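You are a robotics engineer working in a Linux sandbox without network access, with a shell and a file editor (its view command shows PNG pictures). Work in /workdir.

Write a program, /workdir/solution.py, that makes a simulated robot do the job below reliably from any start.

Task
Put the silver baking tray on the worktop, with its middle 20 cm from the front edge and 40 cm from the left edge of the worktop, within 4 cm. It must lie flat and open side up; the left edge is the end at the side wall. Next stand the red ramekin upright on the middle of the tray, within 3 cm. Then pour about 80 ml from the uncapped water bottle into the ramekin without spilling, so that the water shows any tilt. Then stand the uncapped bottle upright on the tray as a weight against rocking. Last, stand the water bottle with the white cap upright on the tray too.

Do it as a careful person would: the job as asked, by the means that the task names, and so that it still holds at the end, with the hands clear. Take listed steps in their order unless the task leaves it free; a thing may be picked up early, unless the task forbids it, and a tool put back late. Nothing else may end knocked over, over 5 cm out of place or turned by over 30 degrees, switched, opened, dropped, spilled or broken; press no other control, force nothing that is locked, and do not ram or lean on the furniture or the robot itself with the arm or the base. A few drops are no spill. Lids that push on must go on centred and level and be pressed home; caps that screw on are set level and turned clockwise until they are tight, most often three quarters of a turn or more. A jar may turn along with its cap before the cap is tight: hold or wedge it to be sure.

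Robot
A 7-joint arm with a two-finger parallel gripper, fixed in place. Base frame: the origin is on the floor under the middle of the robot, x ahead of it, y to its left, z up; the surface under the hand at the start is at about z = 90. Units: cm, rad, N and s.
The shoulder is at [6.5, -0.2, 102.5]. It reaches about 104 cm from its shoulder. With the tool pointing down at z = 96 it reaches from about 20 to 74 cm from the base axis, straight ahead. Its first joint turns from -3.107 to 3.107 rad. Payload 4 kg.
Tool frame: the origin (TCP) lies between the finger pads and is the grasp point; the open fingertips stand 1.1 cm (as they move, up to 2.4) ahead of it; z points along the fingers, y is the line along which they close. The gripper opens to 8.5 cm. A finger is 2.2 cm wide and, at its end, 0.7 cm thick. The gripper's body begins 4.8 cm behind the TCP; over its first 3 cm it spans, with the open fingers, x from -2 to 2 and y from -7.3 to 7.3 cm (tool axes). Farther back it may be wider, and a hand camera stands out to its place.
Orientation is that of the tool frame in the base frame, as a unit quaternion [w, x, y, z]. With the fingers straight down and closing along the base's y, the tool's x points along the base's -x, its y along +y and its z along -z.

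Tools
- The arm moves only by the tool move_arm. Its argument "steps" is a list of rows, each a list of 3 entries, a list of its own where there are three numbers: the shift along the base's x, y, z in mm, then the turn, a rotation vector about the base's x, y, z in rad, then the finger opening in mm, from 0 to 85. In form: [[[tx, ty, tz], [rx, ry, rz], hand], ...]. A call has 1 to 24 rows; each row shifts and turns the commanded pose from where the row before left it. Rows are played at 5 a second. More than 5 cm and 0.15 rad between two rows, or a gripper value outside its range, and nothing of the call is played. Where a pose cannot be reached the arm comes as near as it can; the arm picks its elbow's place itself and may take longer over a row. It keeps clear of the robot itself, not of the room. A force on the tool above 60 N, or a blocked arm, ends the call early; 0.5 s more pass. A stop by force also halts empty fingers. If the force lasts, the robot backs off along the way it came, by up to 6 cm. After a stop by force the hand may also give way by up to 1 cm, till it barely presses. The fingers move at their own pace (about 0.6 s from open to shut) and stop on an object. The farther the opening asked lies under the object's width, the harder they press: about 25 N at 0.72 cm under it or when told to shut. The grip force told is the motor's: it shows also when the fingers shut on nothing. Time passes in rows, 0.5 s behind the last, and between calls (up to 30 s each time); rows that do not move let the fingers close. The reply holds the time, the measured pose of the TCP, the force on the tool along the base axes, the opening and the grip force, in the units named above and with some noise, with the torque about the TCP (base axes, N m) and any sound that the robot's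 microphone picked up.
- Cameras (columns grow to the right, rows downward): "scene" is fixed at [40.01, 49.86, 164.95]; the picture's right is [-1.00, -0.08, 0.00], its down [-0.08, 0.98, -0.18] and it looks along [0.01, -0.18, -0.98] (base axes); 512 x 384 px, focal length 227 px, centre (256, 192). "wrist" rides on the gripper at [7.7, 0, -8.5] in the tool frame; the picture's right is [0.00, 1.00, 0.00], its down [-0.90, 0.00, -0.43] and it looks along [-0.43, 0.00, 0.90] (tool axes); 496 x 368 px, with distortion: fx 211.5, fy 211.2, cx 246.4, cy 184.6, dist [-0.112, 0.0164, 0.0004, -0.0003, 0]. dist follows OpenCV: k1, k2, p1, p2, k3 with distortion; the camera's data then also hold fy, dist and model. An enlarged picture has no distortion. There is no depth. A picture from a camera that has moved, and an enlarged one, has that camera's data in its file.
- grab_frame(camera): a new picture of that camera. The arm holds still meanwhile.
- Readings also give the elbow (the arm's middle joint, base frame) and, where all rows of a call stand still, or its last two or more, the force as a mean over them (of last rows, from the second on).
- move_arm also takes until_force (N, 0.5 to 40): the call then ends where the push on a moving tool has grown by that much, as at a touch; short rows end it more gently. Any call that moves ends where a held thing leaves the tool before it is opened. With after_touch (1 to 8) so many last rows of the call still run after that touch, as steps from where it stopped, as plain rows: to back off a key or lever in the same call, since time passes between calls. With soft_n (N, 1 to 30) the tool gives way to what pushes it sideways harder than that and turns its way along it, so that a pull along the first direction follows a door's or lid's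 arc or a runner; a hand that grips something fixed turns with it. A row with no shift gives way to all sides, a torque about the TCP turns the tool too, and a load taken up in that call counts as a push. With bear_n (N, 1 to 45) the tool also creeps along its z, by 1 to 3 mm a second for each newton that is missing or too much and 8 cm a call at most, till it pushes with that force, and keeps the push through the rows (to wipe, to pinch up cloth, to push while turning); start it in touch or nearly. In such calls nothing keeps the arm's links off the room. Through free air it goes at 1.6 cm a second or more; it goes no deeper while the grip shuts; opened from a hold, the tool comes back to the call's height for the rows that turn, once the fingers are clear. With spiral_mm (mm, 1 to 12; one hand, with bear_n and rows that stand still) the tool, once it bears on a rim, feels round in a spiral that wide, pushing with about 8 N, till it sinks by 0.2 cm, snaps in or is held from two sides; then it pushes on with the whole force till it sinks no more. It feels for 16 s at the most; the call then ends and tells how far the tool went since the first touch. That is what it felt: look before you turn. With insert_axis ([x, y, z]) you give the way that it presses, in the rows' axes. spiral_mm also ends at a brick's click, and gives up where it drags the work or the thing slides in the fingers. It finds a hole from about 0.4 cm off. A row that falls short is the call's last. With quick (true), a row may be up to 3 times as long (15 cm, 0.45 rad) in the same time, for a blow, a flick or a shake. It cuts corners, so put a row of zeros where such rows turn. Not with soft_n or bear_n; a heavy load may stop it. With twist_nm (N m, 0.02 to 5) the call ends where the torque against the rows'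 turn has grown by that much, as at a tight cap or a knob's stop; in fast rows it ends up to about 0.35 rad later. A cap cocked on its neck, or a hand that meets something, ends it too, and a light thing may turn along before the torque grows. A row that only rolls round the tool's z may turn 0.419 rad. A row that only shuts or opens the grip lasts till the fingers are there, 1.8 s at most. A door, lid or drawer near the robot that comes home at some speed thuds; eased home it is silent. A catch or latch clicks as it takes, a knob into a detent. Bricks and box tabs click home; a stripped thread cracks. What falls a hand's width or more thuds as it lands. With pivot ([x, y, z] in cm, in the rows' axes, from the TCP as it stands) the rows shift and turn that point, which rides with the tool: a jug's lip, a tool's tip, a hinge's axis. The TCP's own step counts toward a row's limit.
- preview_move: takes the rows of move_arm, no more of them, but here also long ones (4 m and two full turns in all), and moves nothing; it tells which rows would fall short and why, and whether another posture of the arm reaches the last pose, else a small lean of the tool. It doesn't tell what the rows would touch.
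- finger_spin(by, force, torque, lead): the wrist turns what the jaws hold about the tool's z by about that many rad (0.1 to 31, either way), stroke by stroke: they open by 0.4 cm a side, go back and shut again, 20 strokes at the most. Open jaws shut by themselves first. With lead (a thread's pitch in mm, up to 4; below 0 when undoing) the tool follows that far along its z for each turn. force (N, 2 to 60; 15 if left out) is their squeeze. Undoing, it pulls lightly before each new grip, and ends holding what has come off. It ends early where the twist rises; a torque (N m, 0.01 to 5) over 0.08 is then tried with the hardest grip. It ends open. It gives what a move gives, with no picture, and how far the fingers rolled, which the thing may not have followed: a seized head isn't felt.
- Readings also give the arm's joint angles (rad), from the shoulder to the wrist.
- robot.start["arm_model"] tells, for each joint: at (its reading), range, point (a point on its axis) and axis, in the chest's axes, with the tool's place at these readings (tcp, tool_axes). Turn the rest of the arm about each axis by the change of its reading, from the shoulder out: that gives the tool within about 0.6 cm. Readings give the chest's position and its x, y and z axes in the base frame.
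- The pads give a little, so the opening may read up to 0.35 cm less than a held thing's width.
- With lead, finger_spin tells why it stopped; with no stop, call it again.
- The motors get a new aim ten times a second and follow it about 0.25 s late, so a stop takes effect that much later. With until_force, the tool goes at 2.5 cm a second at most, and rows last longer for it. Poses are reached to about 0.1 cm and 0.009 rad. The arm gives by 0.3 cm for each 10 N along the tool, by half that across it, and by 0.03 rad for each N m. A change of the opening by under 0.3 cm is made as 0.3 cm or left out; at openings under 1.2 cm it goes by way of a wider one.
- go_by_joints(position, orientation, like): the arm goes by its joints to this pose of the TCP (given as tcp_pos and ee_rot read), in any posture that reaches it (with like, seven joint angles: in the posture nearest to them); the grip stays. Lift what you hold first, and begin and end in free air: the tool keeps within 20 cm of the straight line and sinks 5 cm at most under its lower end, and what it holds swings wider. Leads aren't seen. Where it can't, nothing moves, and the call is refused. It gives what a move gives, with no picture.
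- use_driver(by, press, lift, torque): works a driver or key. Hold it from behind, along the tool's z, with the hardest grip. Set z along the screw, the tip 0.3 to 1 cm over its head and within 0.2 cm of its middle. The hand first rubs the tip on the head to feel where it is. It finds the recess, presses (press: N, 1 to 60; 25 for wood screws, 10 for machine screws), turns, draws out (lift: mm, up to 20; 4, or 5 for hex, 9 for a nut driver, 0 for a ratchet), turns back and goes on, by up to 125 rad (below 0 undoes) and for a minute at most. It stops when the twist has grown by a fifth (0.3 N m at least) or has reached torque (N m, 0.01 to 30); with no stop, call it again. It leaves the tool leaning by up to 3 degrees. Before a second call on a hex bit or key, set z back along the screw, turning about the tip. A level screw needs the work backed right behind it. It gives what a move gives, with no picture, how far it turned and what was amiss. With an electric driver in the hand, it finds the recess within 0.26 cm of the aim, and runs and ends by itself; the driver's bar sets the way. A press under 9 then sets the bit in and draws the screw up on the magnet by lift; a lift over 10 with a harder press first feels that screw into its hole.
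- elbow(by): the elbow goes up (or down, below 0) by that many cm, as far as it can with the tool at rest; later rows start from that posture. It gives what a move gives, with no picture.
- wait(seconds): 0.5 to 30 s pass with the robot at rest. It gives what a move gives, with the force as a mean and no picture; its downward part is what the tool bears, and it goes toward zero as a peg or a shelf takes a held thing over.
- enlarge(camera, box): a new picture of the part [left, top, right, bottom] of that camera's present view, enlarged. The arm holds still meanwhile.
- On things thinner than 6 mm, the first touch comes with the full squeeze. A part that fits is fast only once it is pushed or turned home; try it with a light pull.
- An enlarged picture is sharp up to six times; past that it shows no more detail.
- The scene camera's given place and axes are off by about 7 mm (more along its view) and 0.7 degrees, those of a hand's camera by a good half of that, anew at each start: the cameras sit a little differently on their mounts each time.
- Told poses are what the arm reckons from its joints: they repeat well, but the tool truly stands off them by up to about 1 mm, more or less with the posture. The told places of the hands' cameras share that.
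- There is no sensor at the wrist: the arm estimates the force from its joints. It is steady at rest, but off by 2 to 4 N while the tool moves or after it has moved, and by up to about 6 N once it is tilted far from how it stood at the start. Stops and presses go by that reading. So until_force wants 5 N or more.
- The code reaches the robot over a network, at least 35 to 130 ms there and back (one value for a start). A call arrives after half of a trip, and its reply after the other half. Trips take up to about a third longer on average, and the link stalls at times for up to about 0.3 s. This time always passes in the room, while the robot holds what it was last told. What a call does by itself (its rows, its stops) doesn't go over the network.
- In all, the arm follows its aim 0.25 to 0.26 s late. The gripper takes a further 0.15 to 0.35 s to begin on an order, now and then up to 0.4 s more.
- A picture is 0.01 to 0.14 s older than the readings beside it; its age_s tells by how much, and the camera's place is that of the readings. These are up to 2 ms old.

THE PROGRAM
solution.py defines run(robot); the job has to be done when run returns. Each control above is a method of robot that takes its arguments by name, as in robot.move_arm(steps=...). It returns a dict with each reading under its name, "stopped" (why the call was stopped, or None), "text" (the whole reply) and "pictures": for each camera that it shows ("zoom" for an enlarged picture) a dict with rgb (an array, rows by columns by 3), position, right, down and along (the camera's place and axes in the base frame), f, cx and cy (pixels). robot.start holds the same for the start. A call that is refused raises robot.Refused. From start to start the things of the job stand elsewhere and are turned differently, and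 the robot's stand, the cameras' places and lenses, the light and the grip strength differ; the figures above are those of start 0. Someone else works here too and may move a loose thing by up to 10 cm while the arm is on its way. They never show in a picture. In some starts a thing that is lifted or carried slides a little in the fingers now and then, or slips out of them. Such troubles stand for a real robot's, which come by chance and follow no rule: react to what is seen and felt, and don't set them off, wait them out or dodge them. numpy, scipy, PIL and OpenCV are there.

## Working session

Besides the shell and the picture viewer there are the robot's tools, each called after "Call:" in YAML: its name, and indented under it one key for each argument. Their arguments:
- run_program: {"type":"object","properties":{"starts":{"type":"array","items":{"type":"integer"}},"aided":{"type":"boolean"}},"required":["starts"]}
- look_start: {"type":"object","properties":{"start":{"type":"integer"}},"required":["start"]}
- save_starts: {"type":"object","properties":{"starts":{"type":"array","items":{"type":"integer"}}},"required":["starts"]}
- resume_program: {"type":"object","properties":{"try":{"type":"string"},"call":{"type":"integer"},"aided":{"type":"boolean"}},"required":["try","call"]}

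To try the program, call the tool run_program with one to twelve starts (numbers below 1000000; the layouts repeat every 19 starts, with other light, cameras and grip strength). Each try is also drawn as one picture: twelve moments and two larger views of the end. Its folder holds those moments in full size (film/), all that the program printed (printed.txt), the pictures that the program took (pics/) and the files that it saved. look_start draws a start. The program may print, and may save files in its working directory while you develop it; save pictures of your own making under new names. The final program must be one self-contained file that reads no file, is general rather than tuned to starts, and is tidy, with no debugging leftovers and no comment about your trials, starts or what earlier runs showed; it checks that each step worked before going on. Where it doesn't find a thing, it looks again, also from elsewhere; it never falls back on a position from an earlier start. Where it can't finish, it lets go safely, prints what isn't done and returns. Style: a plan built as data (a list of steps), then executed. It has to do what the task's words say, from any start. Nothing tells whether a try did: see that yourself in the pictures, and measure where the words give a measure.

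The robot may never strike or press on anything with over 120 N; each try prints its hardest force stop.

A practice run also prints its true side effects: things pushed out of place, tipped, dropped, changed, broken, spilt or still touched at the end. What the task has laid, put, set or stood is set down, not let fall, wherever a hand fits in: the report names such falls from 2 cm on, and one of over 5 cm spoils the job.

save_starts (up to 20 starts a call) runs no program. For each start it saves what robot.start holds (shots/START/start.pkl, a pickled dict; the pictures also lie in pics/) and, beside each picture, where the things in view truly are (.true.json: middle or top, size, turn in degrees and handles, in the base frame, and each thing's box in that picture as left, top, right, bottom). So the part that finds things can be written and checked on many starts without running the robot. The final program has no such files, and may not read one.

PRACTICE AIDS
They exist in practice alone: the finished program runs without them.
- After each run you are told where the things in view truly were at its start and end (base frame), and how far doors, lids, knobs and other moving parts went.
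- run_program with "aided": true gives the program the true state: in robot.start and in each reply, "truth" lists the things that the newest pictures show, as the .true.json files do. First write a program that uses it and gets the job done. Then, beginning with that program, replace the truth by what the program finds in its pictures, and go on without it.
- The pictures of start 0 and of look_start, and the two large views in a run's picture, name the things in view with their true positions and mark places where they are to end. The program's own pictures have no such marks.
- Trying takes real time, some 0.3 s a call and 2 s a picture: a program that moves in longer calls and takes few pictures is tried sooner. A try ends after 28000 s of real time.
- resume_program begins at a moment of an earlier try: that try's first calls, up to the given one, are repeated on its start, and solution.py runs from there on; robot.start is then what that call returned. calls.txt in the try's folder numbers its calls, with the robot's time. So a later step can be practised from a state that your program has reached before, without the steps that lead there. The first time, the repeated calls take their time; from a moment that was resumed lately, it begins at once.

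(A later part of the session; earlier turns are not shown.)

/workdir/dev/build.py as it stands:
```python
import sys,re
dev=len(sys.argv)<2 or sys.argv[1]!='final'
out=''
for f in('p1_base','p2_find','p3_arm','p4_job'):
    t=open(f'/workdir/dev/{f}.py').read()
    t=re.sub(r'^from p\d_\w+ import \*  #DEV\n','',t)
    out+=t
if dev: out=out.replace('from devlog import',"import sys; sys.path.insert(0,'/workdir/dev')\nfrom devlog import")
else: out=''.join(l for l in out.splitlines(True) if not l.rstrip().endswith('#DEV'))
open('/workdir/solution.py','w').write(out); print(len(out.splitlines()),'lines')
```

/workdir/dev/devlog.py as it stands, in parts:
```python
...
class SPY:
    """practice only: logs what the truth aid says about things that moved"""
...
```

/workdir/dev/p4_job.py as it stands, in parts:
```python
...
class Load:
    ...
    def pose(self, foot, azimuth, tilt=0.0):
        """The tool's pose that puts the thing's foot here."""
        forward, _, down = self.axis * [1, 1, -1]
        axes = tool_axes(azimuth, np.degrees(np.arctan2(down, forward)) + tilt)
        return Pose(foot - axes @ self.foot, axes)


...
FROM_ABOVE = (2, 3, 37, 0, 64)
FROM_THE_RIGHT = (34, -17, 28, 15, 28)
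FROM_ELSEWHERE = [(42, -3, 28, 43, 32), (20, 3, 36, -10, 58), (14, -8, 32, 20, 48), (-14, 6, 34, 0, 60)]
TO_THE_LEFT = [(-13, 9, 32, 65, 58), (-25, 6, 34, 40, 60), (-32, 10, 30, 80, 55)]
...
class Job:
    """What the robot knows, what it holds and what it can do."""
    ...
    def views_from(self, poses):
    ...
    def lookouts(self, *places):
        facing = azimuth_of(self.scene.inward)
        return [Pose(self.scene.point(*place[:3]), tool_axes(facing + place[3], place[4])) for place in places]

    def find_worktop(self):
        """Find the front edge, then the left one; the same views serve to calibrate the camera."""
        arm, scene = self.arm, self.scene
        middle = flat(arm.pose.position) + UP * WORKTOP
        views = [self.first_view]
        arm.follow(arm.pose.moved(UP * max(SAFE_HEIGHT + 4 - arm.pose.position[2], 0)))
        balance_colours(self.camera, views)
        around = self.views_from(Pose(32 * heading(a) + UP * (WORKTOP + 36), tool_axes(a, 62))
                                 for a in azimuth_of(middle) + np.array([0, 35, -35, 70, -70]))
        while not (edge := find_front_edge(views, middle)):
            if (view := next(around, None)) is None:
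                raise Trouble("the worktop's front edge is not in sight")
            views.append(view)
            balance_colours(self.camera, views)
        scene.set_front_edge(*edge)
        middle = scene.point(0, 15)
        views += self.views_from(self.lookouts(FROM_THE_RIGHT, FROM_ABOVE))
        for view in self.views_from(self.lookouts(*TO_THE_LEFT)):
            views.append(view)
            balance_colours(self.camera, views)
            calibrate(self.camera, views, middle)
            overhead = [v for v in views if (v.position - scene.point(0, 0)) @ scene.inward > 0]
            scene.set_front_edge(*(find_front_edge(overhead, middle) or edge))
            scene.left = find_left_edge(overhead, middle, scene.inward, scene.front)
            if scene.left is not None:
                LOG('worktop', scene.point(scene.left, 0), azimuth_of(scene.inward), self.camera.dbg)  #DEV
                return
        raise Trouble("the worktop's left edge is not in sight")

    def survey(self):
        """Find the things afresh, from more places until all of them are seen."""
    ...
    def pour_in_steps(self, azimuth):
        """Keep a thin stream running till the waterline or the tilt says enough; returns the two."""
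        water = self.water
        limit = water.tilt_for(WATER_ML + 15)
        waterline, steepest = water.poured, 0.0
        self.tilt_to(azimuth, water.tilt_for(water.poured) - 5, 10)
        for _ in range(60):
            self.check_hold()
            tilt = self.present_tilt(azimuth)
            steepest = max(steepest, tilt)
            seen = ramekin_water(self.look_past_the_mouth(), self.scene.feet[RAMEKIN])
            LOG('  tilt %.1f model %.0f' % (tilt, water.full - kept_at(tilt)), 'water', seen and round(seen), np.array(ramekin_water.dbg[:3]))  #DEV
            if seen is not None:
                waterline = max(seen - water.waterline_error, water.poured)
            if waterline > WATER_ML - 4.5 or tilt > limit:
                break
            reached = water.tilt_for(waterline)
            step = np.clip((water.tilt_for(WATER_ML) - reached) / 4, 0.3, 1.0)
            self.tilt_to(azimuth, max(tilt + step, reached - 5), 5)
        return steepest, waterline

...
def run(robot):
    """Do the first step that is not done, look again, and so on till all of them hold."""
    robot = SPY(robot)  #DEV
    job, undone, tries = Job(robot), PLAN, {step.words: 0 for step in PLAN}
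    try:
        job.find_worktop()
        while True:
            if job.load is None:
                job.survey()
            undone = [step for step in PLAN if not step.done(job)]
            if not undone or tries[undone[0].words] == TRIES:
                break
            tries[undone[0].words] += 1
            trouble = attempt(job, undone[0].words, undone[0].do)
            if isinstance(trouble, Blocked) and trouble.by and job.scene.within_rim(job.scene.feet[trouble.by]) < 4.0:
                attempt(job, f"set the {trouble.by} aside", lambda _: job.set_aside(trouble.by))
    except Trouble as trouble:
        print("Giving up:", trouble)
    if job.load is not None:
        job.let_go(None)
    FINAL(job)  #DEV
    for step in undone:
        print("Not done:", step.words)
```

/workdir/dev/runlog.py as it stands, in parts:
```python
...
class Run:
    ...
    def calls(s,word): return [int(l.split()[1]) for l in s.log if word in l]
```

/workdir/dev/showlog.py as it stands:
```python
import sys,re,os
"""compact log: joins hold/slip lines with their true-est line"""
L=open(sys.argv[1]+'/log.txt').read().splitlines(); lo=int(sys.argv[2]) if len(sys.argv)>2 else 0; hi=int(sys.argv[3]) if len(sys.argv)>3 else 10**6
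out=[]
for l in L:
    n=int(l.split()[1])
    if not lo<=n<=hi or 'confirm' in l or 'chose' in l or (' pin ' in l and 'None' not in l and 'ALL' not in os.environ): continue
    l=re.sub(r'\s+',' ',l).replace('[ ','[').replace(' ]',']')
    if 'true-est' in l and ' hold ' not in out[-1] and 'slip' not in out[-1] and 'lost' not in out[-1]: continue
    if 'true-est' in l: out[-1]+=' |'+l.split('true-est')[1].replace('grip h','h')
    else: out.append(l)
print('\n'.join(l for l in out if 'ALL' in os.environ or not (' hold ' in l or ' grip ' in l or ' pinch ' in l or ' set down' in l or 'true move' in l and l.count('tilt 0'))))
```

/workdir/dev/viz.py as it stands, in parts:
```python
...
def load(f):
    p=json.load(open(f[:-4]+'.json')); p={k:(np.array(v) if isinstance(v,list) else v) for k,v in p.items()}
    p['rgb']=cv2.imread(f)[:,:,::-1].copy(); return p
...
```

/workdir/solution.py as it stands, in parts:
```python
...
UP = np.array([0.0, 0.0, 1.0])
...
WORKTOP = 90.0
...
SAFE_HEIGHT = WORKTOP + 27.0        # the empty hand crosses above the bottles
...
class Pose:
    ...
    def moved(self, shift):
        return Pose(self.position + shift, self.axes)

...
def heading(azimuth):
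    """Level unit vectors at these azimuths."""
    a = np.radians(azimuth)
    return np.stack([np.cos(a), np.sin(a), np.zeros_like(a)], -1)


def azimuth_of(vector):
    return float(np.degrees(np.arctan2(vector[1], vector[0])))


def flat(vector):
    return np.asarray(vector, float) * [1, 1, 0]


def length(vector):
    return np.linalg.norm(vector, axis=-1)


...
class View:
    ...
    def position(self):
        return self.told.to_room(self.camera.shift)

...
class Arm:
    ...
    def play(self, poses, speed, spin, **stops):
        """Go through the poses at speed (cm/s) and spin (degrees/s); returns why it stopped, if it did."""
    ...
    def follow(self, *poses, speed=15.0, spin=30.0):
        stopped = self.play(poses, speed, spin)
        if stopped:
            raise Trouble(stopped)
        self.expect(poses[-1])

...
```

```bash
cd /workdir; python3 dev/showlog.py runs/029_start59; ALL=1 python3 dev/showlog.py runs/029_start59 135 200 | grep -v tilt\ .*model | cut -c1-120
```

```text
 20 7 worktop [-21.81 60.19 90.] 45.23412006366779 (178, np.float64(0.054464489223986945), array([-0.23, -0.01, -0.2 , -0.32, -0.02, 0.34]))
 33 11 survey 2 tray [42.89 43.01] -44.8 [39.19 16.98] [43.25 4.66] [56.44 6.02] [0.68 0.67] 0.38
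 33 11 put the tray in its place
 72 25 survey 2 tray [20.37 46.07] -44.8 [39.17 16.93] [43.28 4.62] [56.42 6.] [0.68 0.68] 0.37
 72 25 stand the ramekin on the middle of the tray
 115 43 survey 2 tray [20.36 46.09] -44.6 [20.46 46.32] [43.22 4.65] [56.42 6.05] [0.69 0.69] 0.30
 115 43 pour 80 ml into the ramekin
 139 65 level 14.60 400 ml 286/33
 152 79 ramekin [-0.06 -0.24 0.] 0.83
 156 82 tilt 67.2 model -19 water 0.0 [0.79 0.84 0.01]
 157 85 tilt 68.0 model -17 water 0.0 [0.8 0.98 0.01]
 158 88 tilt 68.8 model -14 water 0.0 [0.8 0.9 0.01]
 160 91 tilt 70.0 model -9 water 0.0 [0.8 0.98 0.02]
 161 94 tilt 70.9 model -5 water 0.0 [0.8 0.84 0.02]
 163 97 tilt 71.8 model -0 water 0.0 [0.8 0.86 0.02]
 164 100 tilt 72.7 model 5 water 0.0 [0.8 0.84 0.02]
 166 103 tilt 73.7 model 11 water 0.0 [0.8 0.76 0.04]
 167 106 tilt 74.9 model 20 water 6 [0.8 0.92 0.08]
 168 109 tilt 75.7 model 27 water 18 [0.8 1.2 0.12]
 170 112 tilt 76.8 model 37 water 19 [0.8 1.22 0.14]
 171 115 tilt 78.0 model 51 water 35 [0.8 1.56 0.12]
 172 118 tilt 78.8 model 61 water 41 [0.8 1.7 0.13]
 174 121 tilt 79.4 model 70 water 53 [0.8 1.94 0.19]
 175 124 tilt 79.8 model 77 water 62 [0.8 2.14 0.17]
 176 127 tilt 80.3 model 83 water 64 [0.8 2.18 0.18]
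 177 130 tilt 80.6 model 88 water 71 [0.8 2.34 0.21]
 178 133 tilt 80.6 model 88 water 82 [0.8 2.58 0.17]
 188 138 level 11.52 315 ml 227/67
 188 138 poured: tilt 80.6 gives 88, waterline 82, bottle 84
 188 138 stand the uncapped bottle on the tray
 191 142 ! slip 0.72 [-0.29 0.28 1.9] | [-0.01 0.42 0.06] tilt 3 est 2.2 h 9.4
 219 150 survey 2 tray [20.41 46.12] -44.7 [20.44 46.33] [32.62 42.79] [56.42 6.05] [0.69 0.64 0.34] 0.29
 219 150 stand the capped bottle on the tray
 242 170 ! slip 0.52 [-2.67 0.06 -0.15] | [0.03 0.44 0.09] tilt 0 est 0.5 h 11.7
 245 172 trouble: the capped bottle slid in the fingers as it was lifted
 273 180 survey 2 tray [20.37 46.12] -44.6 [20.44 46.34] [32.67 42.77] [56.41 6.2] [0.66 0.69 0.32] 0.30
 273 180 stand the capped bottle on the tray
 337 220 survey 2 tray [20.38 46.16] -44.8 [20.51 46.25] [32.65 42.78] [24.99 33.46] [0.64 0.6] 0.31
 188 138 hold 0.77 [-0.01 -0.01 -0.27] | [-0.04 0.47 0.01] tilt 0 est 0.4 h 9.1
 188 138 level 11.52 315 ml 227/67
 188 138 poured: tilt 80.6 gives 88, waterline 82, bottle 84
 188 138 stand the uncapped bottle on the tray
 190 140 hold 0.78 [-0. -0. -0.12] | [-0.01 0.39 -0.01] tilt 1 est 0.7 h 9.1
 191 142 ! slip 0.72 [-0.29 0.28 1.9] | [-0.01 0.42 0.06] tilt 3 est 2.2 h 9.4
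 198 143 set down 6 [0. -0.06 0.03] [0.8, 1.5, -5.7]
 211 148 true move water bottle [32.9 41.9 103.3] -> [32.8 42.2 100.] tilt 0 tcp [22.85 20.14 127.06]
 219 150 survey 2 tray [20.41 46.12] -44.7 [20.44 46.33] [32.62 42.79] [56.42 6.05] [0.69 0.64 0.34] 0.29
 219 150 stand the capped bottle on the tray
 228 160 pin 0.73 [0.23 0.07 0.14]
 230 162 pin 0.70 [-0.1 -0.05 0.1]
 232 164 pin 0.66 [-0.01 -0.22 0.08]
 235 165 grip 57.0 6.01 14.0
 239 167 grip 55.9 5.95 18.2
 239 168 pin 0.71 [0.04 -0.03 0.09]
 242 170 ! slip 0.52 [-2.67 0.06 -0.15] | [0.03 0.44 0.09] tilt 0 est 0.5 h 11.7
 245 172 hold 0.55 [-2.67 0.06 0.01] | [-0.02 0.46 0.14] tilt 0 est 0.6 h 11.7
 245 172 trouble: the capped bottle slid in the fingers as it was lifted
 252 173 set down 6 [-0.05 0.04 0.09] [1.4, 1.7, -3.2]
 265 178 true move water bottle [56.3 5.8 103.7] -> [56.2 5.9 99.6] tilt 0 tcp [22.78 20.2 126.97]
 273 180 survey 2 tray [20.37 46.12] -44.6 [20.44 46.34] [32.67 42.77] [56.41 6.2] [0.66 0.69 0.32] 0.30
 273 180 stand the capped bottle on the tray
 282 190 pin 0.73 [-0.02 0.02 0.12]
 284 192 pin 0.70 [-0.16 -0.03 0.09]
 286 194 pin 0.63 [-0.03 0.02 0.15]
 290 195 grip 57.0 5.92 12.4
 293 197 grip 55.5 5.89 18.0
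 293 198 pin 0.71 [0. 0.01 0.11]
 295 200 hold 0.72 [-0. -0. -0.06] | [-0.05 0.49 0.07] tilt 0 est 0.0 h 9.0
```

```bash
cd /workdir; sed -i 's|step = np.clip((water.tilt_for(WATER_ML) - reached) / 4, 0.3, 1.0)|step = np.clip((water.tilt_for(WATER_ML) - reached) / 5, 0.25, 1.0)|' dev/p4_job.py; python3 dev/build.py
```

```text
1475 lines
```

Call:
run_program:
  starts: [58,61,67,68,69,70,71,72]
  aided: true

```text
start 58: the program ran to its end; ended at 323 s after 212 calls; force stops 0; side effects: none; picture: runs/030_start58/film.png
truly, at the start (base frame, cm): baking tray middle [49.7, 46.2, 90.9], turned 135.0 degrees; worktop end top [28.3, 53.8, 90.0], turned -45.0 degrees; ramekin middle [36.3, 18.1, 92.3], turned -132.0 degrees; baking sheet top [49.7, 46.2, 90.4], turned 135.0 degrees; water bottle middle [47.6, 12.3, 99.6], turned 137.0 degrees; water bottle middle [60.4, 7.4, 99.6], turned 64.0 degrees; bottle cap middle [60.4, 7.4, 108.9], turned 64.0 degrees; bottle cap middle [62.2, -5.6, 90.7], turned -45.0 degrees
truly, at the end (base frame, cm): baking tray middle [24.1, 49.6, 90.9], turned 135.0 degrees; worktop end top [28.3, 53.8, 90.0], turned -45.0 degrees; ramekin middle [24.0, 49.2, 92.7], turned -131.0 degrees; baking sheet top [24.1, 49.6, 90.4], turned 135.0 degrees; water bottle middle [36.6, 45.3, 100.0], turned 166.0 degrees; water bottle middle [28.4, 36.6, 100.0], turned 117.0 degrees; bottle cap middle [28.4, 36.6, 109.3], turned 117.0 degrees; dial middle [-4.3, 63.6, 94.8], turned to 0.0 degrees (shut 0.0, open 355.0); kitchen timer middle [-4.3, 63.6, 91.7], turned -30.0 degrees
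truly, parts that move: dial turns from 0 (shut) to 355 (open) degrees: 0 at the start, 0 to 0 on the way, 0 at the end; top tool unit drawer slides from 0 (shut) to 475 (open) mm: 0 at the start, 0 to 0 on the way, 0 at the end; microwave timer dial turns from 0 (shut) to 300 (open) degrees: 0 at the start, 0 to 0 on the way, 0 at the end
! slip 0.64 [-3.47  0.24 -0.28]
Could not yet pour 80 ml into the ramekin: the uncapped bottle slid in the fingers as it was lifted
poured: tilt 80.2 gives 82, waterline 77, bottle 79

start 61: the program ran to its end; ended at 301 s after 214 calls; force stops 0; side effects: none; picture: runs/030_start61/film.png
truly, at the start (base frame, cm): baking tray middle [50.2, 50.2, 90.9], turned -45.0 degrees; worktop end top [31.8, 57.3, 90.0], turned -45.0 degrees; ramekin middle [41.7, 25.9, 92.3], turned -79.0 degrees; baking sheet top [50.2, 50.2, 90.4], turned -45.0 degrees; water bottle middle [51.2, 15.3, 99.6], turned 170.0 degrees; water bottle middle [63.9, 18.3, 99.6], turned 14.0 degrees; bottle cap middle [63.9, 18.3, 108.9], turned 14.0 degrees
truly, at the end (base frame, cm): baking tray middle [27.7, 52.8, 90.9], turned -45.0 degrees; worktop end top [31.8, 57.3, 90.0], turned -45.0 degrees; ramekin middle [27.6, 52.4, 92.7], turned -76.0 degrees; baking sheet top [27.7, 52.8, 90.4], turned -45.0 degrees; water bottle middle [40.1, 48.4, 100.0], turned -164.0 degrees; water bottle middle [32.1, 39.9, 100.0], turned 51.0 degrees; bottle cap middle [32.1, 39.9, 109.3], turned 51.0 degrees; dial middle [-0.7, 67.2, 94.8], turned to 0.0 degrees (shut 0.0, open 355.0)
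truly, parts that move: dial turns from 0 (shut) to 355 (open) degrees: 0 at the start, 0 to 0 on the way, 0 at the end; top tool unit drawer slides from 0 (shut) to 475 (open) mm: 0 at the start, 0 to 0 on the way, 0 at the end
Could not yet stand the ramekin on the middle of the tray: the fingers did not shut on the wall
poured: tilt 80.7 gives 90, waterline 85, bottle 86

start 67: the program ran to its end; ended at 282 s after 187 calls; force stops 0; side effects: none; picture: runs/030_start67/film.png
truly, at the start (base frame, cm): baking tray middle [54.4, 43.7, 90.9], turned -44.0 degrees; worktop end top [31.8, 50.2, 90.0], turned -45.0 degrees; ramekin middle [41.9, 17.4, 92.3], turned -130.0 degrees; baking sheet top [54.4, 43.7, 90.4], turned -44.0 degrees; water bottle middle [53.0, 10.1, 99.6], turned 41.0 degrees; water bottle middle [62.9, 4.2, 99.6], turned -154.0 degrees; bottle cap middle [62.9, 4.2, 108.9], turned -154.0 degrees
truly, at the end (base frame, cm): baking tray middle [27.7, 45.9, 90.9], turned -45.0 degrees; worktop end top [31.8, 50.2, 90.0], turned -45.0 degrees; ramekin middle [27.5, 45.3, 92.7], turned -129.0 degrees; baking sheet top [27.7, 45.9, 90.4], turned -45.0 degrees; water bottle middle [40.0, 41.5, 100.0], turned 75.0 degrees; water bottle middle [31.9, 32.9, 100.0], turned -105.0 degrees; bottle cap middle [31.9, 32.9, 109.3], turned -105.0 degrees; dial middle [-0.7, 60.1, 94.8], turned to 0.0 degrees (shut 0.0, open 355.0)
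truly, parts that move: dial turns from 0 (shut) to 355 (open) degrees: 0 at the start, 0 to 0 on the way, 0 at the end; top tool unit drawer slides from 0 (shut) to 475 (open) mm: 0 at the start, 0 to 0 on the way, 0 at the end; microwave timer dial turns from 0 (shut) to 300 (open) degrees: 0 at the start, 0 to 0 on the way, 0 at the end
poured: tilt 80.6 gives 87, waterline 77, bottle 84

start 68: the program ran to its end; ended at 277 s after 188 calls; force stops 0; side effects: none; picture: runs/030_start68/film.png
truly, at the start (base frame, cm): baking tray middle [50.2, 43.2, 90.9], turned -45.0 degrees; worktop end top [31.8, 50.2, 90.0], turned -45.0 degrees; ramekin middle [38.0, 19.9, 92.3], turned 146.0 degrees; baking sheet top [50.2, 43.2, 90.4], turned -45.0 degrees; water bottle middle [46.0, 9.5, 99.6], turned 20.0 degrees; water bottle middle [59.9, 4.5, 99.6], turned 62.0 degrees; bottle cap middle [59.9, 4.5, 108.9], turned 62.0 degrees
truly, at the end (base frame, cm): baking tray middle [27.6, 46.2, 90.9], turned -46.0 degrees; worktop end top [31.8, 50.2, 90.0], turned -45.0 degrees; ramekin middle [27.4, 45.8, 92.7], turned 140.0 degrees; baking sheet top [27.6, 46.2, 90.4], turned -46.0 degrees; water bottle middle [39.9, 41.8, 100.0], turned 48.0 degrees; water bottle middle [31.7, 33.1, 100.0], turned 111.0 degrees; bottle cap middle [31.7, 33.1, 109.3], turned 111.0 degrees; dial middle [-0.7, 60.1, 94.8], turned to 0.0 degrees (shut 0.0, open 355.0); kitchen timer middle [-0.7, 60.1, 91.7], turned -30.0 degrees
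truly, parts that move: dial turns from 0 (shut) to 355 (open) degrees: 0 at the start, 0 to 0 on the way, 0 at the end; top tool unit drawer slides from 0 (shut) to 475 (open) mm: 0 at the start, 0 to 0 on the way, 0 at the end; microwave timer dial turns from 0 (shut) to 300 (open) degrees: 0 at the start, 0 to 0 on the way, 0 at the end; microwave power dial turns from 0 (shut) to 180 (open) degrees: 180 at the start, 180 to 180 on the way, 180 at the end; second tool unit drawer slides from 0 (shut) to 475 (open) mm: 0 at the start, 0 to 0 on the way, 0 at the end
! slip 0.74 [-0.27  0.42  3.84]
poured: tilt 79.8 gives 77, waterline 76, bottle 76
! slip 0.62 [-0.82  0.76  6.65]

start 69: the program ran to its end; ended at 267 s after 186 calls; force stops 0; side effects: none; picture: runs/030_start69/film.png
truly, at the start (base frame, cm): baking tray middle [49.8, 48.9, 90.9], turned 136.0 degrees; worktop end top [28.3, 53.8, 90.0], turned -45.0 degrees; ramekin middle [40.4, 22.1, 92.3], turned -133.0 degrees; baking sheet top [49.8, 48.9, 90.4], turned 136.0 degrees; water bottle middle [46.9, 11.4, 99.6], turned -117.0 degrees; water bottle middle [58.8, 9.3, 99.6], turned -175.0 degrees; bottle cap middle [58.8, 9.3, 108.9], turned -175.0 degrees; bottle cap middle [62.2, -5.6, 90.7], turned -45.0 degrees
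truly, at the end (base frame, cm): baking tray middle [24.1, 49.4, 90.9], turned 135.0 degrees; worktop end top [28.3, 53.8, 90.0], turned -45.0 degrees; ramekin middle [23.9, 48.8, 92.7], turned -134.0 degrees; baking sheet top [24.1, 49.4, 90.4], turned 135.0 degrees; water bottle middle [36.3, 45.0, 100.0], turned -86.0 degrees; water bottle middle [28.3, 36.3, 100.0], turned -126.0 degrees; bottle cap middle [28.3, 36.3, 109.3], turned -126.0 degrees; dial middle [-4.3, 63.6, 94.8], turned to 0.0 degrees (shut 0.0, open 355.0)
truly, parts that move: dial turns from 0 (shut) to 355 (open) degrees: 0 at the start, 0 to 0 on the way, 0 at the end; top tool unit drawer slides from 0 (shut) to 475 (open) mm: 0 at the start, 0 to 0 on the way, 0 at the end; microwave timer dial turns from 0 (shut) to 300 (open) degrees: 0 at the start, 0 to 0 on the way, 0 at the end
poured: tilt 80.2 gives 82, waterline 77, bottle 73

start 70: the program ran to its end; ended at 266 s after 191 calls; force stops 0; side effects: none; picture: runs/030_start70/film.png
truly, at the start (base frame, cm): baking tray middle [36.7, 51.4, 90.9], turned -46.0 degrees; worktop end top [24.7, 57.3, 90.0], turned -45.0 degrees; ramekin middle [33.2, 26.2, 92.3], turned -45.0 degrees; baking sheet top [36.7, 51.4, 90.4], turned -46.0 degrees; water bottle middle [46.5, 20.2, 99.6], turned 101.0 degrees; water bottle middle [60.9, 12.7, 99.6], turned -123.0 degrees; dial middle [-7.8, 67.2, 94.8], turned to 0.0 degrees (shut 0.0, open 355.0); kitchen timer middle [-7.8, 67.2, 91.7], turned -30.0 degrees
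truly, at the end (base frame, cm): baking tray middle [20.6, 53.0, 90.9], turned -45.0 degrees; worktop end top [24.7, 57.3, 90.0], turned -45.0 degrees; ramekin middle [20.7, 52.7, 92.7], turned -45.0 degrees; baking sheet top [20.6, 53.0, 90.4], turned -45.0 degrees; water bottle middle [33.0, 48.7, 100.0], turned 126.0 degrees; water bottle middle [24.9, 40.0, 100.0], turned -70.0 degrees; bottle cap middle [24.9, 40.0, 109.3], turned -70.0 degrees; dial middle [-7.8, 67.2, 94.8], turned to 0.0 degrees (shut 0.0, open 355.0); kitchen timer middle [-7.8, 67.2, 91.7], turned -30.0 degrees
truly, parts that move: dial turns from 0 (shut) to 355 (open) degrees: 0 at the start, 0 to 0 on the way, 0 at the end; microwave timer dial turns from 0 (shut) to 300 (open) degrees: 0 at the start, 0 to 0 on the way, 0 at the end; microwave power dial turns from 0 (shut) to 180 (open) degrees: 180 at the start, 180 to 180 on the way, 180 at the end; top tool unit drawer slides from 0 (shut) to 475 (open) mm: 0 at the start, 0 to 0 on the way, 0 at the end
poured: tilt 80.4 gives 86, waterline 81, bottle 79

start 71: the program ran to its end; ended at 2 s after 1 calls; force stops 0; side effects: none; picture: runs/030_start71/film.png
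truly, at the start (base frame, cm): baking tray middle [50.2, 50.2, 90.9], turned -45.0 degrees; worktop end top [31.8, 57.3, 90.0], turned -45.0 degrees; ramekin middle [38.9, 23.8, 92.3], turned 14.0 degrees; baking sheet top [50.2, 50.2, 90.4], turned -45.0 degrees; water bottle middle [46.8, 16.0, 99.6], turned 126.0 degrees; water bottle middle [61.8, 21.1, 99.6], turned -45.0 degrees; dial middle [-0.7, 67.2, 94.8], turned to 0.0 degrees (shut 0.0, open 355.0); kitchen timer middle [-0.7, 67.2, 91.7], turned -30.0 degrees
truly, at the end (base frame, cm): baking tray middle [50.2, 50.2, 90.9], turned -45.0 degrees; worktop end top [31.8, 57.3, 90.0], turned -45.0 degrees; ramekin middle [38.9, 23.8, 92.3], turned 14.0 degrees; baking sheet top [50.2, 50.2, 90.4], turned -45.0 degrees; water bottle middle [46.8, 16.0, 99.6], turned 126.0 degrees; water bottle middle [61.8, 21.1, 99.6], turned -45.0 degrees; dial middle [-0.7, 67.2, 94.8], turned to 0.0 degrees (shut 0.0, open 355.0); kitchen timer middle [-0.7, 67.2, 91.7], turned -30.0 degrees
truly, parts that move: dial turns from 0 (shut) to 355 (open) degrees: 0 at the start, 0 to 0 on the way, 0 at the end
! stopped move_arm stopped in row 2: the arm was blocked (arm near the robot's body); the commanded pose is no
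Giving up: stopped in row 2: the arm was blocked (arm near the robot's body); the commanded pose is now the measured one
Not done: put the tray in its place
Not done: stand the ramekin on the middle of the tray
Not done: pour 80 ml into the ramekin
Not done: stand the uncapped bottle on the tray
Not done: stand the capped bottle on the tray

start 72: the program ran to its end; ended at 306 s after 206 calls; force stops 0; side effects: none; picture: runs/030_start72/film.png
truly, at the start (base frame, cm): baking tray middle [44.5, 50.1, 90.9], turned -45.0 degrees; worktop end top [28.3, 53.7, 90.0], turned -45.0 degrees; ramekin middle [34.2, 20.9, 92.3], turned 173.0 degrees; baking sheet top [44.5, 50.1, 90.4], turned -45.0 degrees; water bottle middle [47.4, 7.7, 99.6], turned 60.0 degrees; water bottle middle [62.6, 8.6, 99.6], turned 97.0 degrees; dial middle [-4.2, 63.6, 94.8], turned to 0.0 degrees (shut 0.0, open 355.0); kitchen timer middle [-4.2, 63.6, 91.7], turned -30.0 degrees
truly, at the end (base frame, cm): baking tray middle [23.9, 49.6, 90.9], turned -45.0 degrees; worktop end top [28.3, 53.7, 90.0], turned -45.0 degrees; ramekin middle [23.8, 49.3, 92.7], turned 171.0 degrees; baking sheet top [23.9, 49.6, 90.4], turned -45.0 degrees; water bottle middle [36.3, 45.2, 100.0], turned 98.0 degrees; water bottle middle [28.2, 36.7, 100.0], turned 147.0 degrees; bottle cap middle [28.2, 36.7, 109.3], turned 147.0 degrees; dial middle [-4.2, 63.6, 94.8], turned to 0.0 degrees (shut 0.0, open 355.0); kitchen timer middle [-4.2, 63.6, 91.7], turned -30.0 degrees
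truly, parts that move: dial turns from 0 (shut) to 355 (open) degrees: 0 at the start, 0 to 0 on the way, 0 at the end; spray bottle trigger turns from 0 (shut) to 20 (open) degrees: -0 at the start, -0 to -0 on the way, -0 at the end; top tool unit drawer slides from 0 (shut) to 475 (open) mm: 0 at the start, 0 to 0 on the way, 0 at the end; microwave timer dial turns from 0 (shut) to 300 (open) degrees: 0 at the start, 0 to 0 on the way, 0 at the end
Could not yet stand the ramekin on the middle of the tray: the fingers did not shut on the wall
poured: tilt 80.0 gives 79, waterline 81, bottle 82
```

```bash
cd /workdir; cat runs/030_start71/calls.txt; ls runs/030_start71 runs/030_start71/film; for s in 61 72; do python3 dev/showlog.py runs/030_start$s 24 62; ALL=1 python3 dev/showlog.py runs/030_start$s 24 45 | grep -e true -e pinch; grep confirm runs/030_start$s/log.txt | head -5; done
```

```text
1 1.8 s move_arm
runs/030_start71:
calls.txt
film
film.png
log.txt
pics
printed.txt
solution.py

runs/030_start71/film:
00_0s.png
01_0s.png
02_0s.png
03_0s.png
04_0s.png
05_0s.png
06_2s.png
07_2s.png
08_2s.png
09_2s.png
10_2s.png
11_2s.png
 66 25 survey 2 tray [27.61 52.47] -44.7 [41.57 25.86] [51.3 15.37] [63.99 18.18] [0.68 0.61] 0.38
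 66 25 stand the ramekin on the middle of the tray
 79 32 trouble: the fingers did not shut on the wall
 98 39 survey 2 tray [27.6 52.49] -44.5 [48.47 32.54] [51.28 15.42] [63.98 18.19] [0.69 0.62] 0.35
 98 39 stand the ramekin on the middle of the tray
 138 57 survey 2 tray [27.62 52.47] -44.6 [27.48 52.64] [51.13 15.42] [63.98 18.23] [0.68 0.62] 0.31
 138 57 pour 80 ml into the ramekin
 79 32 pinch 0.0
 90 37 true move ramekin [41.7 25.9 92.3] -> [48.7 32.6 92.3] tilt 0 tcp [29.7 27.07 127.01]
   36  13   confirm tray [-0.12  0.43  0.  ] 0.9932354975350296
   72  27   confirm ramekin [ 0.03 -0.03  0.  ] 0.49944478517407126
   73  29   confirm ramekin [ 0.03 -0.01  0.  ] 0.6773291352888704
  105  41   confirm ramekin [0.13 0.07 0.  ] 0.5130217379356542
  107  43   confirm ramekin [0.08 0.04 0.  ] 0.681015505652816
 71 24 survey 2 tray [23.86 49.41] -44.9 [34.23 20.91] [47.65 7.88] [62.71 8.75] [0.65 0.63] 0.38
 71 24 stand the ramekin on the middle of the tray
 85 31 trouble: the fingers did not shut on the wall
 104 38 survey 2 tray [23.84 49.39] -44.9 [39. 15.6] [47.62 7.85] [62.68 8.69] [0.65 0.63] 0.42
 104 38 stand the ramekin on the middle of the tray
 146 56 survey 2 tray [23.86 49.4] -44.8 [23.88 49.72] [47.64 7.91] [62.7 8.74] [0.65 0.64] 0.33
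 146 56 pour 80 ml into the ramekin
 85 31 pinch 0.0
 97 36 true move ramekin [34.2 20.9 92.3] -> [39. 15.5 92.3] tilt 0 tcp [26.16 23.53 126.98]
 118 45 pinch 0.73
   41  13   confirm tray [0.06 0.22 0.  ] 0.9624972210990058
   77  26   confirm ramekin [-0.08  0.12  0.  ] 0.5110633218807299
   79  28   confirm ramekin [-0.03 -0.01  0.  ] 0.6923624588227744
  110  40   confirm ramekin [-0.05  0.06  0.  ] 0.5050843013205171
  112  42   confirm ramekin [-0.   -0.02  0.  ] 0.699130433202618
```

Call:
save_starts:
  starts: [71,73,74,75,76,77,78,79,80,81,82,83,84,85,86,87,88,89,90,91]

```text
shots/71: start.pkl, pics/000_scene.true.json, pics/000_wrist.true.json
shots/73: start.pkl, pics/000_scene.true.json, pics/000_wrist.true.json
shots/74: start.pkl, pics/000_scene.true.json, pics/000_wrist.true.json
shots/75: start.pkl, pics/000_scene.true.json, pics/000_wrist.true.json
shots/76: start.pkl, pics/000_scene.true.json, pics/000_wrist.true.json
shots/77: start.pkl, pics/000_scene.true.json, pics/000_wrist.true.json
shots/78: start.pkl, pics/000_scene.true.json, pics/000_wrist.true.json
shots/79: start.pkl, pics/000_scene.true.json, pics/000_wrist.true.json
shots/80: start.pkl, pics/000_scene.true.json, pics/000_wrist.true.json
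shots/81: start.pkl, pics/000_scene.true.json, pics/000_wrist.true.json
shots/82: start.pkl, pics/000_scene.true.json, pics/000_wrist.true.json
shots/83: start.pkl, pics/000_scene.true.json, pics/000_wrist.true.json
shots/84: start.pkl, pics/000_scene.true.json, pics/000_wrist.true.json
shots/85: start.pkl, pics/000_scene.true.json, pics/000_wrist.true.json
shots/86: start.pkl, pics/000_scene.true.json, pics/000_wrist.true.json
shots/87: start.pkl, pics/000_scene.true.json, pics/000_wrist.true.json
shots/88: start.pkl, pics/000_scene.true.json, pics/000_wrist.true.json
shots/89: start.pkl, pics/000_scene.true.json, pics/000_wrist.true.json
shots/90: start.pkl, pics/000_scene.true.json, pics/000_wrist.true.json
shots/91: start.pkl, pics/000_scene.true.json, pics/000_wrist.true.json
```

View /workdir/runs/030_start71/film.png

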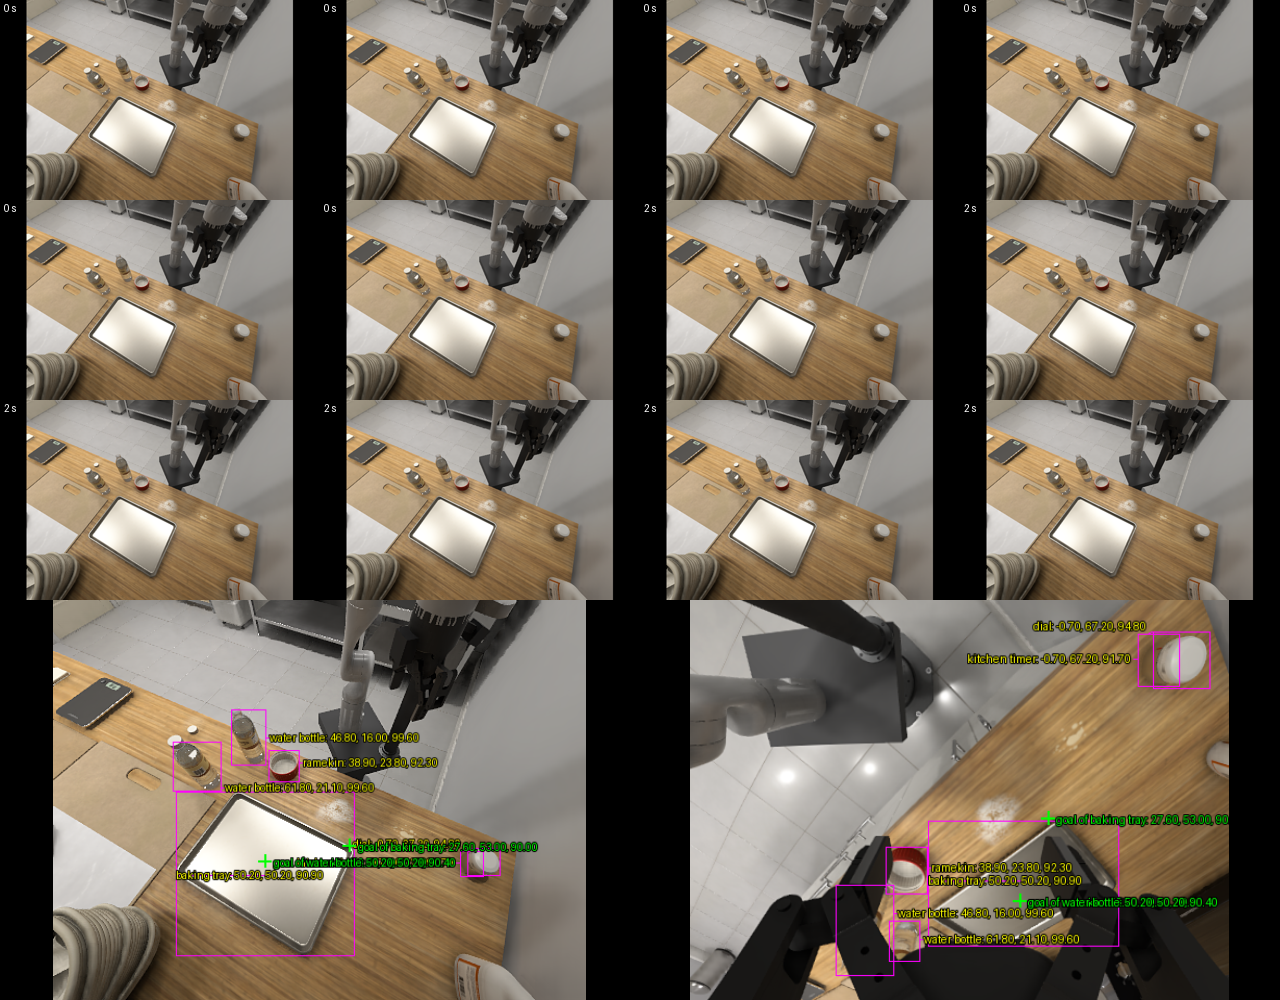

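```bash
cd /workdir; python3 - <<'E'
import pickle,glob,json,numpy as np
np.set_printoptions(precision=2,suppress=True,linewidth=200,floatmode='fixed',sign=' ')
fs=sorted(glob.glob('shots/*/start.pkl'),key=lambda f:int(f.split('/')[1]))
for f in fs:
    s=pickle.load(open(f,'rb')); n=int(f.split('/')[1])
    if n<71 and n>19: continue
    print(n,n%19,np.array(s['tcp_pos']),np.array(s['ee_rot']),np.array(s['joint angles']),np.array(s['elbow']),np.array(s['pictures']['scene']['position']).round(0))
E
```

```text
0 0 [  19.82   32.02  115.67] [ 0.00  0.00  1.00  0.00] [ 1.16  0.08 -0.00  1.42  0.00  1.64  1.98] [   7.91    3.01  144.41] [  40.00   50.00  165.00]
1 1 [  37.22    5.91  121.25] [ 0.00 -0.00  1.00  0.00] [ 2.09 -0.40  1.28  1.32  0.41  1.91  2.46] [ 14.71 -13.40 141.40] [  22.00   50.00  165.00]
2 2 [ 37.60  -0.86 115.72] [ 0.00  0.00  1.00  0.00] [-2.00 -0.44 -1.28  1.47 -0.43  1.78 -2.50] [  12.61   17.21  140.30] [   5.00   50.00  165.00]
3 3 [  36.83    7.60  118.69] [ 0.00  0.00  1.00 -0.00] [ 2.08 -0.39  1.28  1.42  0.39  1.82  2.42] [ 14.40 -12.93 141.69] [  22.00   65.00  165.00]
4 4 [  33.20   17.67  115.69] [ 0.00 -0.00  1.00  0.00] [ 0.41  0.03 -0.16  1.47  0.01  1.64  2.56] [  7.31  -0.00 144.50] [   5.00   65.00  165.00]
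5 5 [  11.07   35.94  115.67] [ 0.00  0.00  1.00  0.00] [ 1.46  0.12  0.04  1.38 -0.01  1.65  1.72] [   7.10    4.90  144.30] [  22.00   50.00  149.00]
6 6 [   8.04   36.76  115.65] [ 0.00 -0.00  1.00 -0.00] [ 1.52  0.13  0.02  1.36 -0.00  1.65  1.63] [   6.80    5.53  144.21] [   5.00   65.00  165.00]
7 7 [  36.98    7.06  121.40] [ 0.00  0.00  1.00  0.00] [ 2.11 -0.38  1.31  1.32  0.38  1.90  2.45] [ 14.40 -12.20 141.89] [   5.00   50.00  165.00]
8 8 [ 37.37  -4.68 115.71] [ 0.00 -0.00  1.00  0.00] [-2.20 -0.57 -1.16  1.47 -0.54  1.87 -2.21] [  18.90   19.20  137.69] [  22.00   65.00  165.00]
9 9 [  12.13   35.62  115.69] [ 0.00  0.00  1.00  0.00] [ 1.44  0.11  0.05  1.38 -0.01  1.65  1.75] [   7.21    4.70  144.28] [ 22.00 -64.00 149.00]
10 10 [ 37.19  -5.61 115.71] [ 0.00  0.00  1.00  0.00] [-2.18 -0.49 -1.23  1.47 -0.48  1.82 -2.27] [  17.00   17.28  139.19] [  22.00   65.00  149.00]
11 11 [ 37.49  -3.30 115.74] [ 0.00  0.00  1.00  0.00] [-2.12 -0.51 -1.21  1.47 -0.49  1.83 -2.33] [  16.10   18.50  138.90] [  22.00   50.00  165.00]
12 12 [  37.12    5.87  115.67] [-0.00 -0.00  1.00  0.00] [ 1.93 -0.33  1.32  1.52  0.32  1.70  2.56] [ 11.50 -11.79 142.52] [  22.00   65.00  165.00]
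13 13 [  19.65   32.06  119.10] [ 0.00  0.00  1.00 -0.00] [ 1.17  0.09  0.01  1.29  0.00  1.75  1.98] [   8.01    3.51  144.41] [  22.00   65.00  165.00]
14 14 [  22.26   30.31  115.70] [ 0.00  0.00  1.00  0.00] [ 1.07  0.07 -0.01  1.43  0.00  1.64  2.07] [   7.91    2.39  144.40] [  40.00   50.00  149.00]
15 15 [  37.51    2.92  115.69] [ 0.00 -0.00  1.00  0.00] [-1.09  0.43 -1.77  1.47  0.43  1.74  2.52] [ 12.79 -15.60 140.99] [   5.00   65.00  149.00]
16 16 [  36.62    8.66  122.53] [ 0.00  0.00  1.00  0.00] [ 2.19 -0.38  1.32  1.27  0.39  1.94  2.40] [ 15.50 -11.52 141.80] [  22.00   50.00  165.00]
17 17 [  19.43   32.23  115.69] [ 0.00  0.00  1.00  0.00] [ 1.17  0.08 -0.00  1.42  0.00  1.64  1.97] [   7.91    3.00  144.41] [  22.00   65.00  165.00]
18 18 [  36.03   11.05  120.03] [ 0.00  0.00  1.00  0.00] [ 2.17 -0.33  1.35  1.36  0.33  1.83  2.40] [ 14.10  -9.99 142.60] [  22.00   50.00  165.00]
71 14 [  13.29   35.27  115.73] [ 0.00 -0.00  1.00  0.00] [ 1.37  0.11  0.01  1.39 -0.00  1.64  1.78] [   7.41    4.39  144.29] [  40.00   65.00  149.00]
73 16 [  36.78    7.97  119.20] [ 0.00  0.00  1.00  0.00] [ 2.09 -0.38  1.30  1.40  0.37  1.83  2.43] [ 14.30 -12.40 141.91] [ 22.00 -49.00 149.00]
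74 17 [  38.14   22.80  115.71] [ 0.00  0.00  1.00  0.00] [ 0.53  0.20 -0.10  1.28  0.02  1.66  2.51] [  13.32    3.71  143.80] [  40.00   50.00  165.00]
75 18 [  15.32   34.35  120.29] [ 0.00 -0.00  1.00  0.00] [ 1.42  0.11  0.14  1.24 -0.02  1.79  1.86] [   7.29    4.71  144.31] [  40.00   65.00  149.00]
76 0 [  40.26   22.13  120.02] [-0.00 -0.00  1.00  0.00] [ 0.42  0.26 -0.22  1.07  0.06  1.82  2.52] [  15.90    3.90  143.20] [ 22.00 -49.00 149.00]
77 1 [  19.50   32.15  115.71] [ 0.00 -0.00  1.00  0.00] [ 1.17  0.08 -0.00  1.42  0.00  1.64  1.97] [   7.91    3.00  144.41] [  40.00   65.00  165.00]
78 2 [  15.46   34.29  115.70] [ 0.00 -0.00  1.00  0.00] [ 1.31  0.10  0.01  1.40 -0.00  1.64  1.85] [   7.58    3.90  144.31] [  22.00   50.00  165.00]
79 3 [  36.91    7.60  120.34] [ 0.00  0.00  1.00  0.00] [ 2.10 -0.37  1.30  1.36  0.38  1.86  2.44] [ 14.28 -12.29 141.91] [   5.00   65.00  165.00]
80 4 [  10.26   36.12  115.67] [-0.00  0.00  1.00 -0.00] [ 1.47  0.12  0.02  1.37 -0.00  1.65  1.70] [   7.09    5.00  144.21] [  40.00   50.00  165.00]
81 5 [  36.49    9.44  115.76] [ 0.00  0.00  1.00  0.00] [-0.94  0.21 -1.50  1.46  0.21  1.66  2.60] [  9.88  -7.20 143.79] [  40.00   65.00  149.00]
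82 6 [  37.20    5.62  115.67] [ 0.00 -0.00  1.00 -0.00] [ 1.92 -0.33  1.32  1.52  0.33  1.70  2.56] [ 11.50 -11.92 142.49] [  22.00   50.00  149.00]
83 7 [  37.03    6.58  115.68] [-0.00  0.00  1.00  0.00] [-1.02  0.32 -1.65  1.47  0.32  1.69  2.55] [ 11.51 -11.29 142.68] [   5.00   50.00  149.00]
84 8 [  37.42    3.84  115.69] [ 0.00  0.00  1.00  0.00] [ 1.90 -0.37  1.29  1.52  0.36  1.71  2.57] [ 11.59 -13.51 141.90] [  22.00   65.00  165.00]
85 9 [  34.50   15.07  127.41] [ 0.00 -0.00  1.00  0.00] [ 0.35  0.10 -0.16  1.01  0.02  2.03  2.64] [  10.11    0.90  144.32] [   5.00   65.00  165.00]
86 10 [  37.24    5.45  121.17] [ 0.00  0.00  1.00  0.00] [ 2.13 -0.47  1.22  1.32  0.47  1.95  2.38] [ 16.60 -15.10 140.29] [  22.00   50.00  165.00]
87 11 [  35.28   13.08  115.67] [ 0.00  0.00  1.00  0.00] [ 0.15  0.03 -0.27  1.48  0.01  1.64  2.72] [  7.01  -0.38 144.48] [  40.00   50.00  165.00]
88 12 [  13.21   35.25  115.72] [ 0.00  0.00  1.00  0.00] [ 1.37  0.11  0.01  1.39  0.00  1.65  1.78] [   7.40    4.42  144.30] [  40.00   65.00  149.00]
89 13 [  23.17   29.60  115.65] [-0.00  0.00  1.00 -0.00] [ 1.04  0.07 -0.00  1.43 -0.00  1.64  2.10] [   8.00    2.20  144.47] [   5.00   65.00  149.00]
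90 14 [  19.84   31.93  115.72] [ 0.00  0.00  1.00  0.00] [ 1.15  0.08 -0.00  1.42  0.00  1.64  1.98] [   7.90    2.90  144.39] [  40.00   65.00  149.00]
91 15 [  37.54    2.85  121.82] [ 0.00  0.00  1.00  0.00] [ 1.95 -0.34  1.33  1.30  0.35  1.90  2.63] [ 12.00 -12.18 142.30] [   5.00   50.00  165.00]
```

```bash
cd /workdir; python3 - <<'E'
import pickle,glob,json,numpy as np
np.set_printoptions(precision=2,suppress=True,linewidth=200,floatmode='fixed',sign=' ')
seen=set()
for d in sorted(glob.glob('runs/0[123]*_start*')):
    n=int(d.split('start')[1])
    if n in seen or n<57: continue
    seen.add(n)
    j=json.load(open(d+'/pics/000_wrist.json')); print(d,np.array(j['position'])+[7.7,0,-8.5],open(d+'/calls.txt').read().split('\n')[:3])
E
grep -l Skipped runs/*/printed.txt; grep -h Skipped runs/*/printed.txt | sort | uniq -c
```

```text
runs/018_start57 [  37.43    4.27  115.65] ['1 1.2 s move_arm', '2 10.1 s go_by_joints', '3 10.2 s grab_frame']
runs/019_start58 [  38.85   22.67  115.70] ['1 1.0 s move_arm', '2 6.3 s go_by_joints', '3 6.4 s grab_frame']
runs/019_start59 [  36.17   28.38  115.70] ['1 1.0 s move_arm', '2 7.3 s go_by_joints', '3 7.4 s grab_frame']
runs/019_start60 [  37.49    3.36  115.67] ['1 1.0 s move_arm', '2 6.4 s go_by_joints', '3 6.4 s grab_frame']
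runs/019_start61 [  33.29   17.41  115.69] ['1 1.4 s move_arm', '2 6.1 s go_by_joints', '3 6.2 s grab_frame']
runs/019_start62 [  34.52   15.17  115.70] ['1 1.0 s move_arm', '2 5.4 s go_by_joints', '3 5.5 s grab_frame']
runs/019_start63 [  24.67   28.46  119.87] ['1 1.3 s move_arm', '2 8.0 s go_by_joints', '3 8.1 s grab_frame']
runs/022_start64 [  36.81    7.90  115.70] ['1 0.9 s move_arm', '2 5.9 s go_by_joints', '3 6.0 s grab_frame']
runs/025_start65 [  41.55    4.82  115.69] ['1 0.9 s move_arm', '2 10.9 s go_by_joints', '3 10.9 s grab_frame']
runs/025_start66 [  16.47   33.78  115.70] ['1 1.0 s move_arm', '2 7.9 s go_by_joints', '3 7.9 s grab_frame']
runs/025_start67 [  35.07   29.71  115.68] ['1 1.0 s move_arm', '2 7.2 s go_by_joints', '3 7.3 s grab_frame']
runs/025_start68 [  35.93   11.24  115.68] ['1 1.0 s move_arm', '2 6.0 s go_by_joints', '3 6.1 s grab_frame']
runs/030_start69 [  34.65   14.61  115.68] ['1 1.0 s move_arm', '2 5.6 s go_by_joints', '3 5.7 s grab_frame']
runs/030_start70 [  11.64   35.77  115.68] ['1 2.1 s move_arm', '2 8.9 s go_by_joints', '3 8.9 s grab_frame']
runs/030_start71 [  13.27   35.23  115.73] ['1 1.8 s move_arm', '']
runs/030_start72 [   6.27   37.15  119.86] ['1 1.2 s move_arm', '2 9.0 s go_by_joints', '3 9.1 s grab_frame']
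runs/019_start58/printed.txt
runs/024_start58/printed.txt
runs/025_start59/printed.txt
runs/025_start60/printed.txt
      6 Skipped a view: the arm found no way there (it found no way there; nothing moved)
```

```bash
cd /workdir; python3 - <<'E'
p='dev/p4_job.py'; t=open(p).read()
t=t.replace('''    def find_worktop(self):
''','''    def leave_start(self):
        """Swing out from under the robot's mast, which stands to its left, and rise above the bottles."""
        start = self.arm.pose
        ahead = length(flat(start.position)) * heading(min(azimuth_of(start.position), 45))
        heights = start.position[2], max(start.position[2], SAFE_HEIGHT + 4)
        self.arm.play([Pose(ahead + UP * height, start.axes) for height in heights], 15, 30)

    def find_worktop(self):
''')
t=t.replace('''        arm, scene = self.arm, self.scene
        middle = flat(arm.pose.position) + UP * WORKTOP
        views = [self.first_view]
        arm.follow(arm.pose.moved(UP * max(SAFE_HEIGHT + 4 - arm.pose.position[2], 0)))
        balance_colours''','''        scene, views = self.scene, [self.first_view]
        middle = flat(self.arm.pose.position) + UP * WORKTOP
        balance_colours''')
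t=t.replace('''        job.find_worktop()
''','''        job.leave_start()
        job.find_worktop()
''')
open(p,'w').write(t)
E
python3 dev/build.py; cp solution.py /tmp/sol_dev.py
cat >> solution.py <<'E'

def run(robot):
    import pickle
    robot = SPY(robot); job = Job(robot); job.leave_start(); job.find_worktop(); job.survey(); out = {}
    for k, place in enumerate([FROM_ABOVE, FROM_THE_RIGHT] + FROM_ELSEWHERE + TO_THE_LEFT[1:] + [FROM_ABOVE]):
        for v in job.views_from(job.lookouts(place)):
            out[place] = (robot.pic, robot.truth)
        if place not in out: print('refused', place)
    pickle.dump(dict(out=out, cam=(job.camera.error, job.camera.cast), edge=(job.scene.inward, job.scene.front, job.scene.left)), open('views.pkl', 'wb'))
E
```

```text
1481 lines
```

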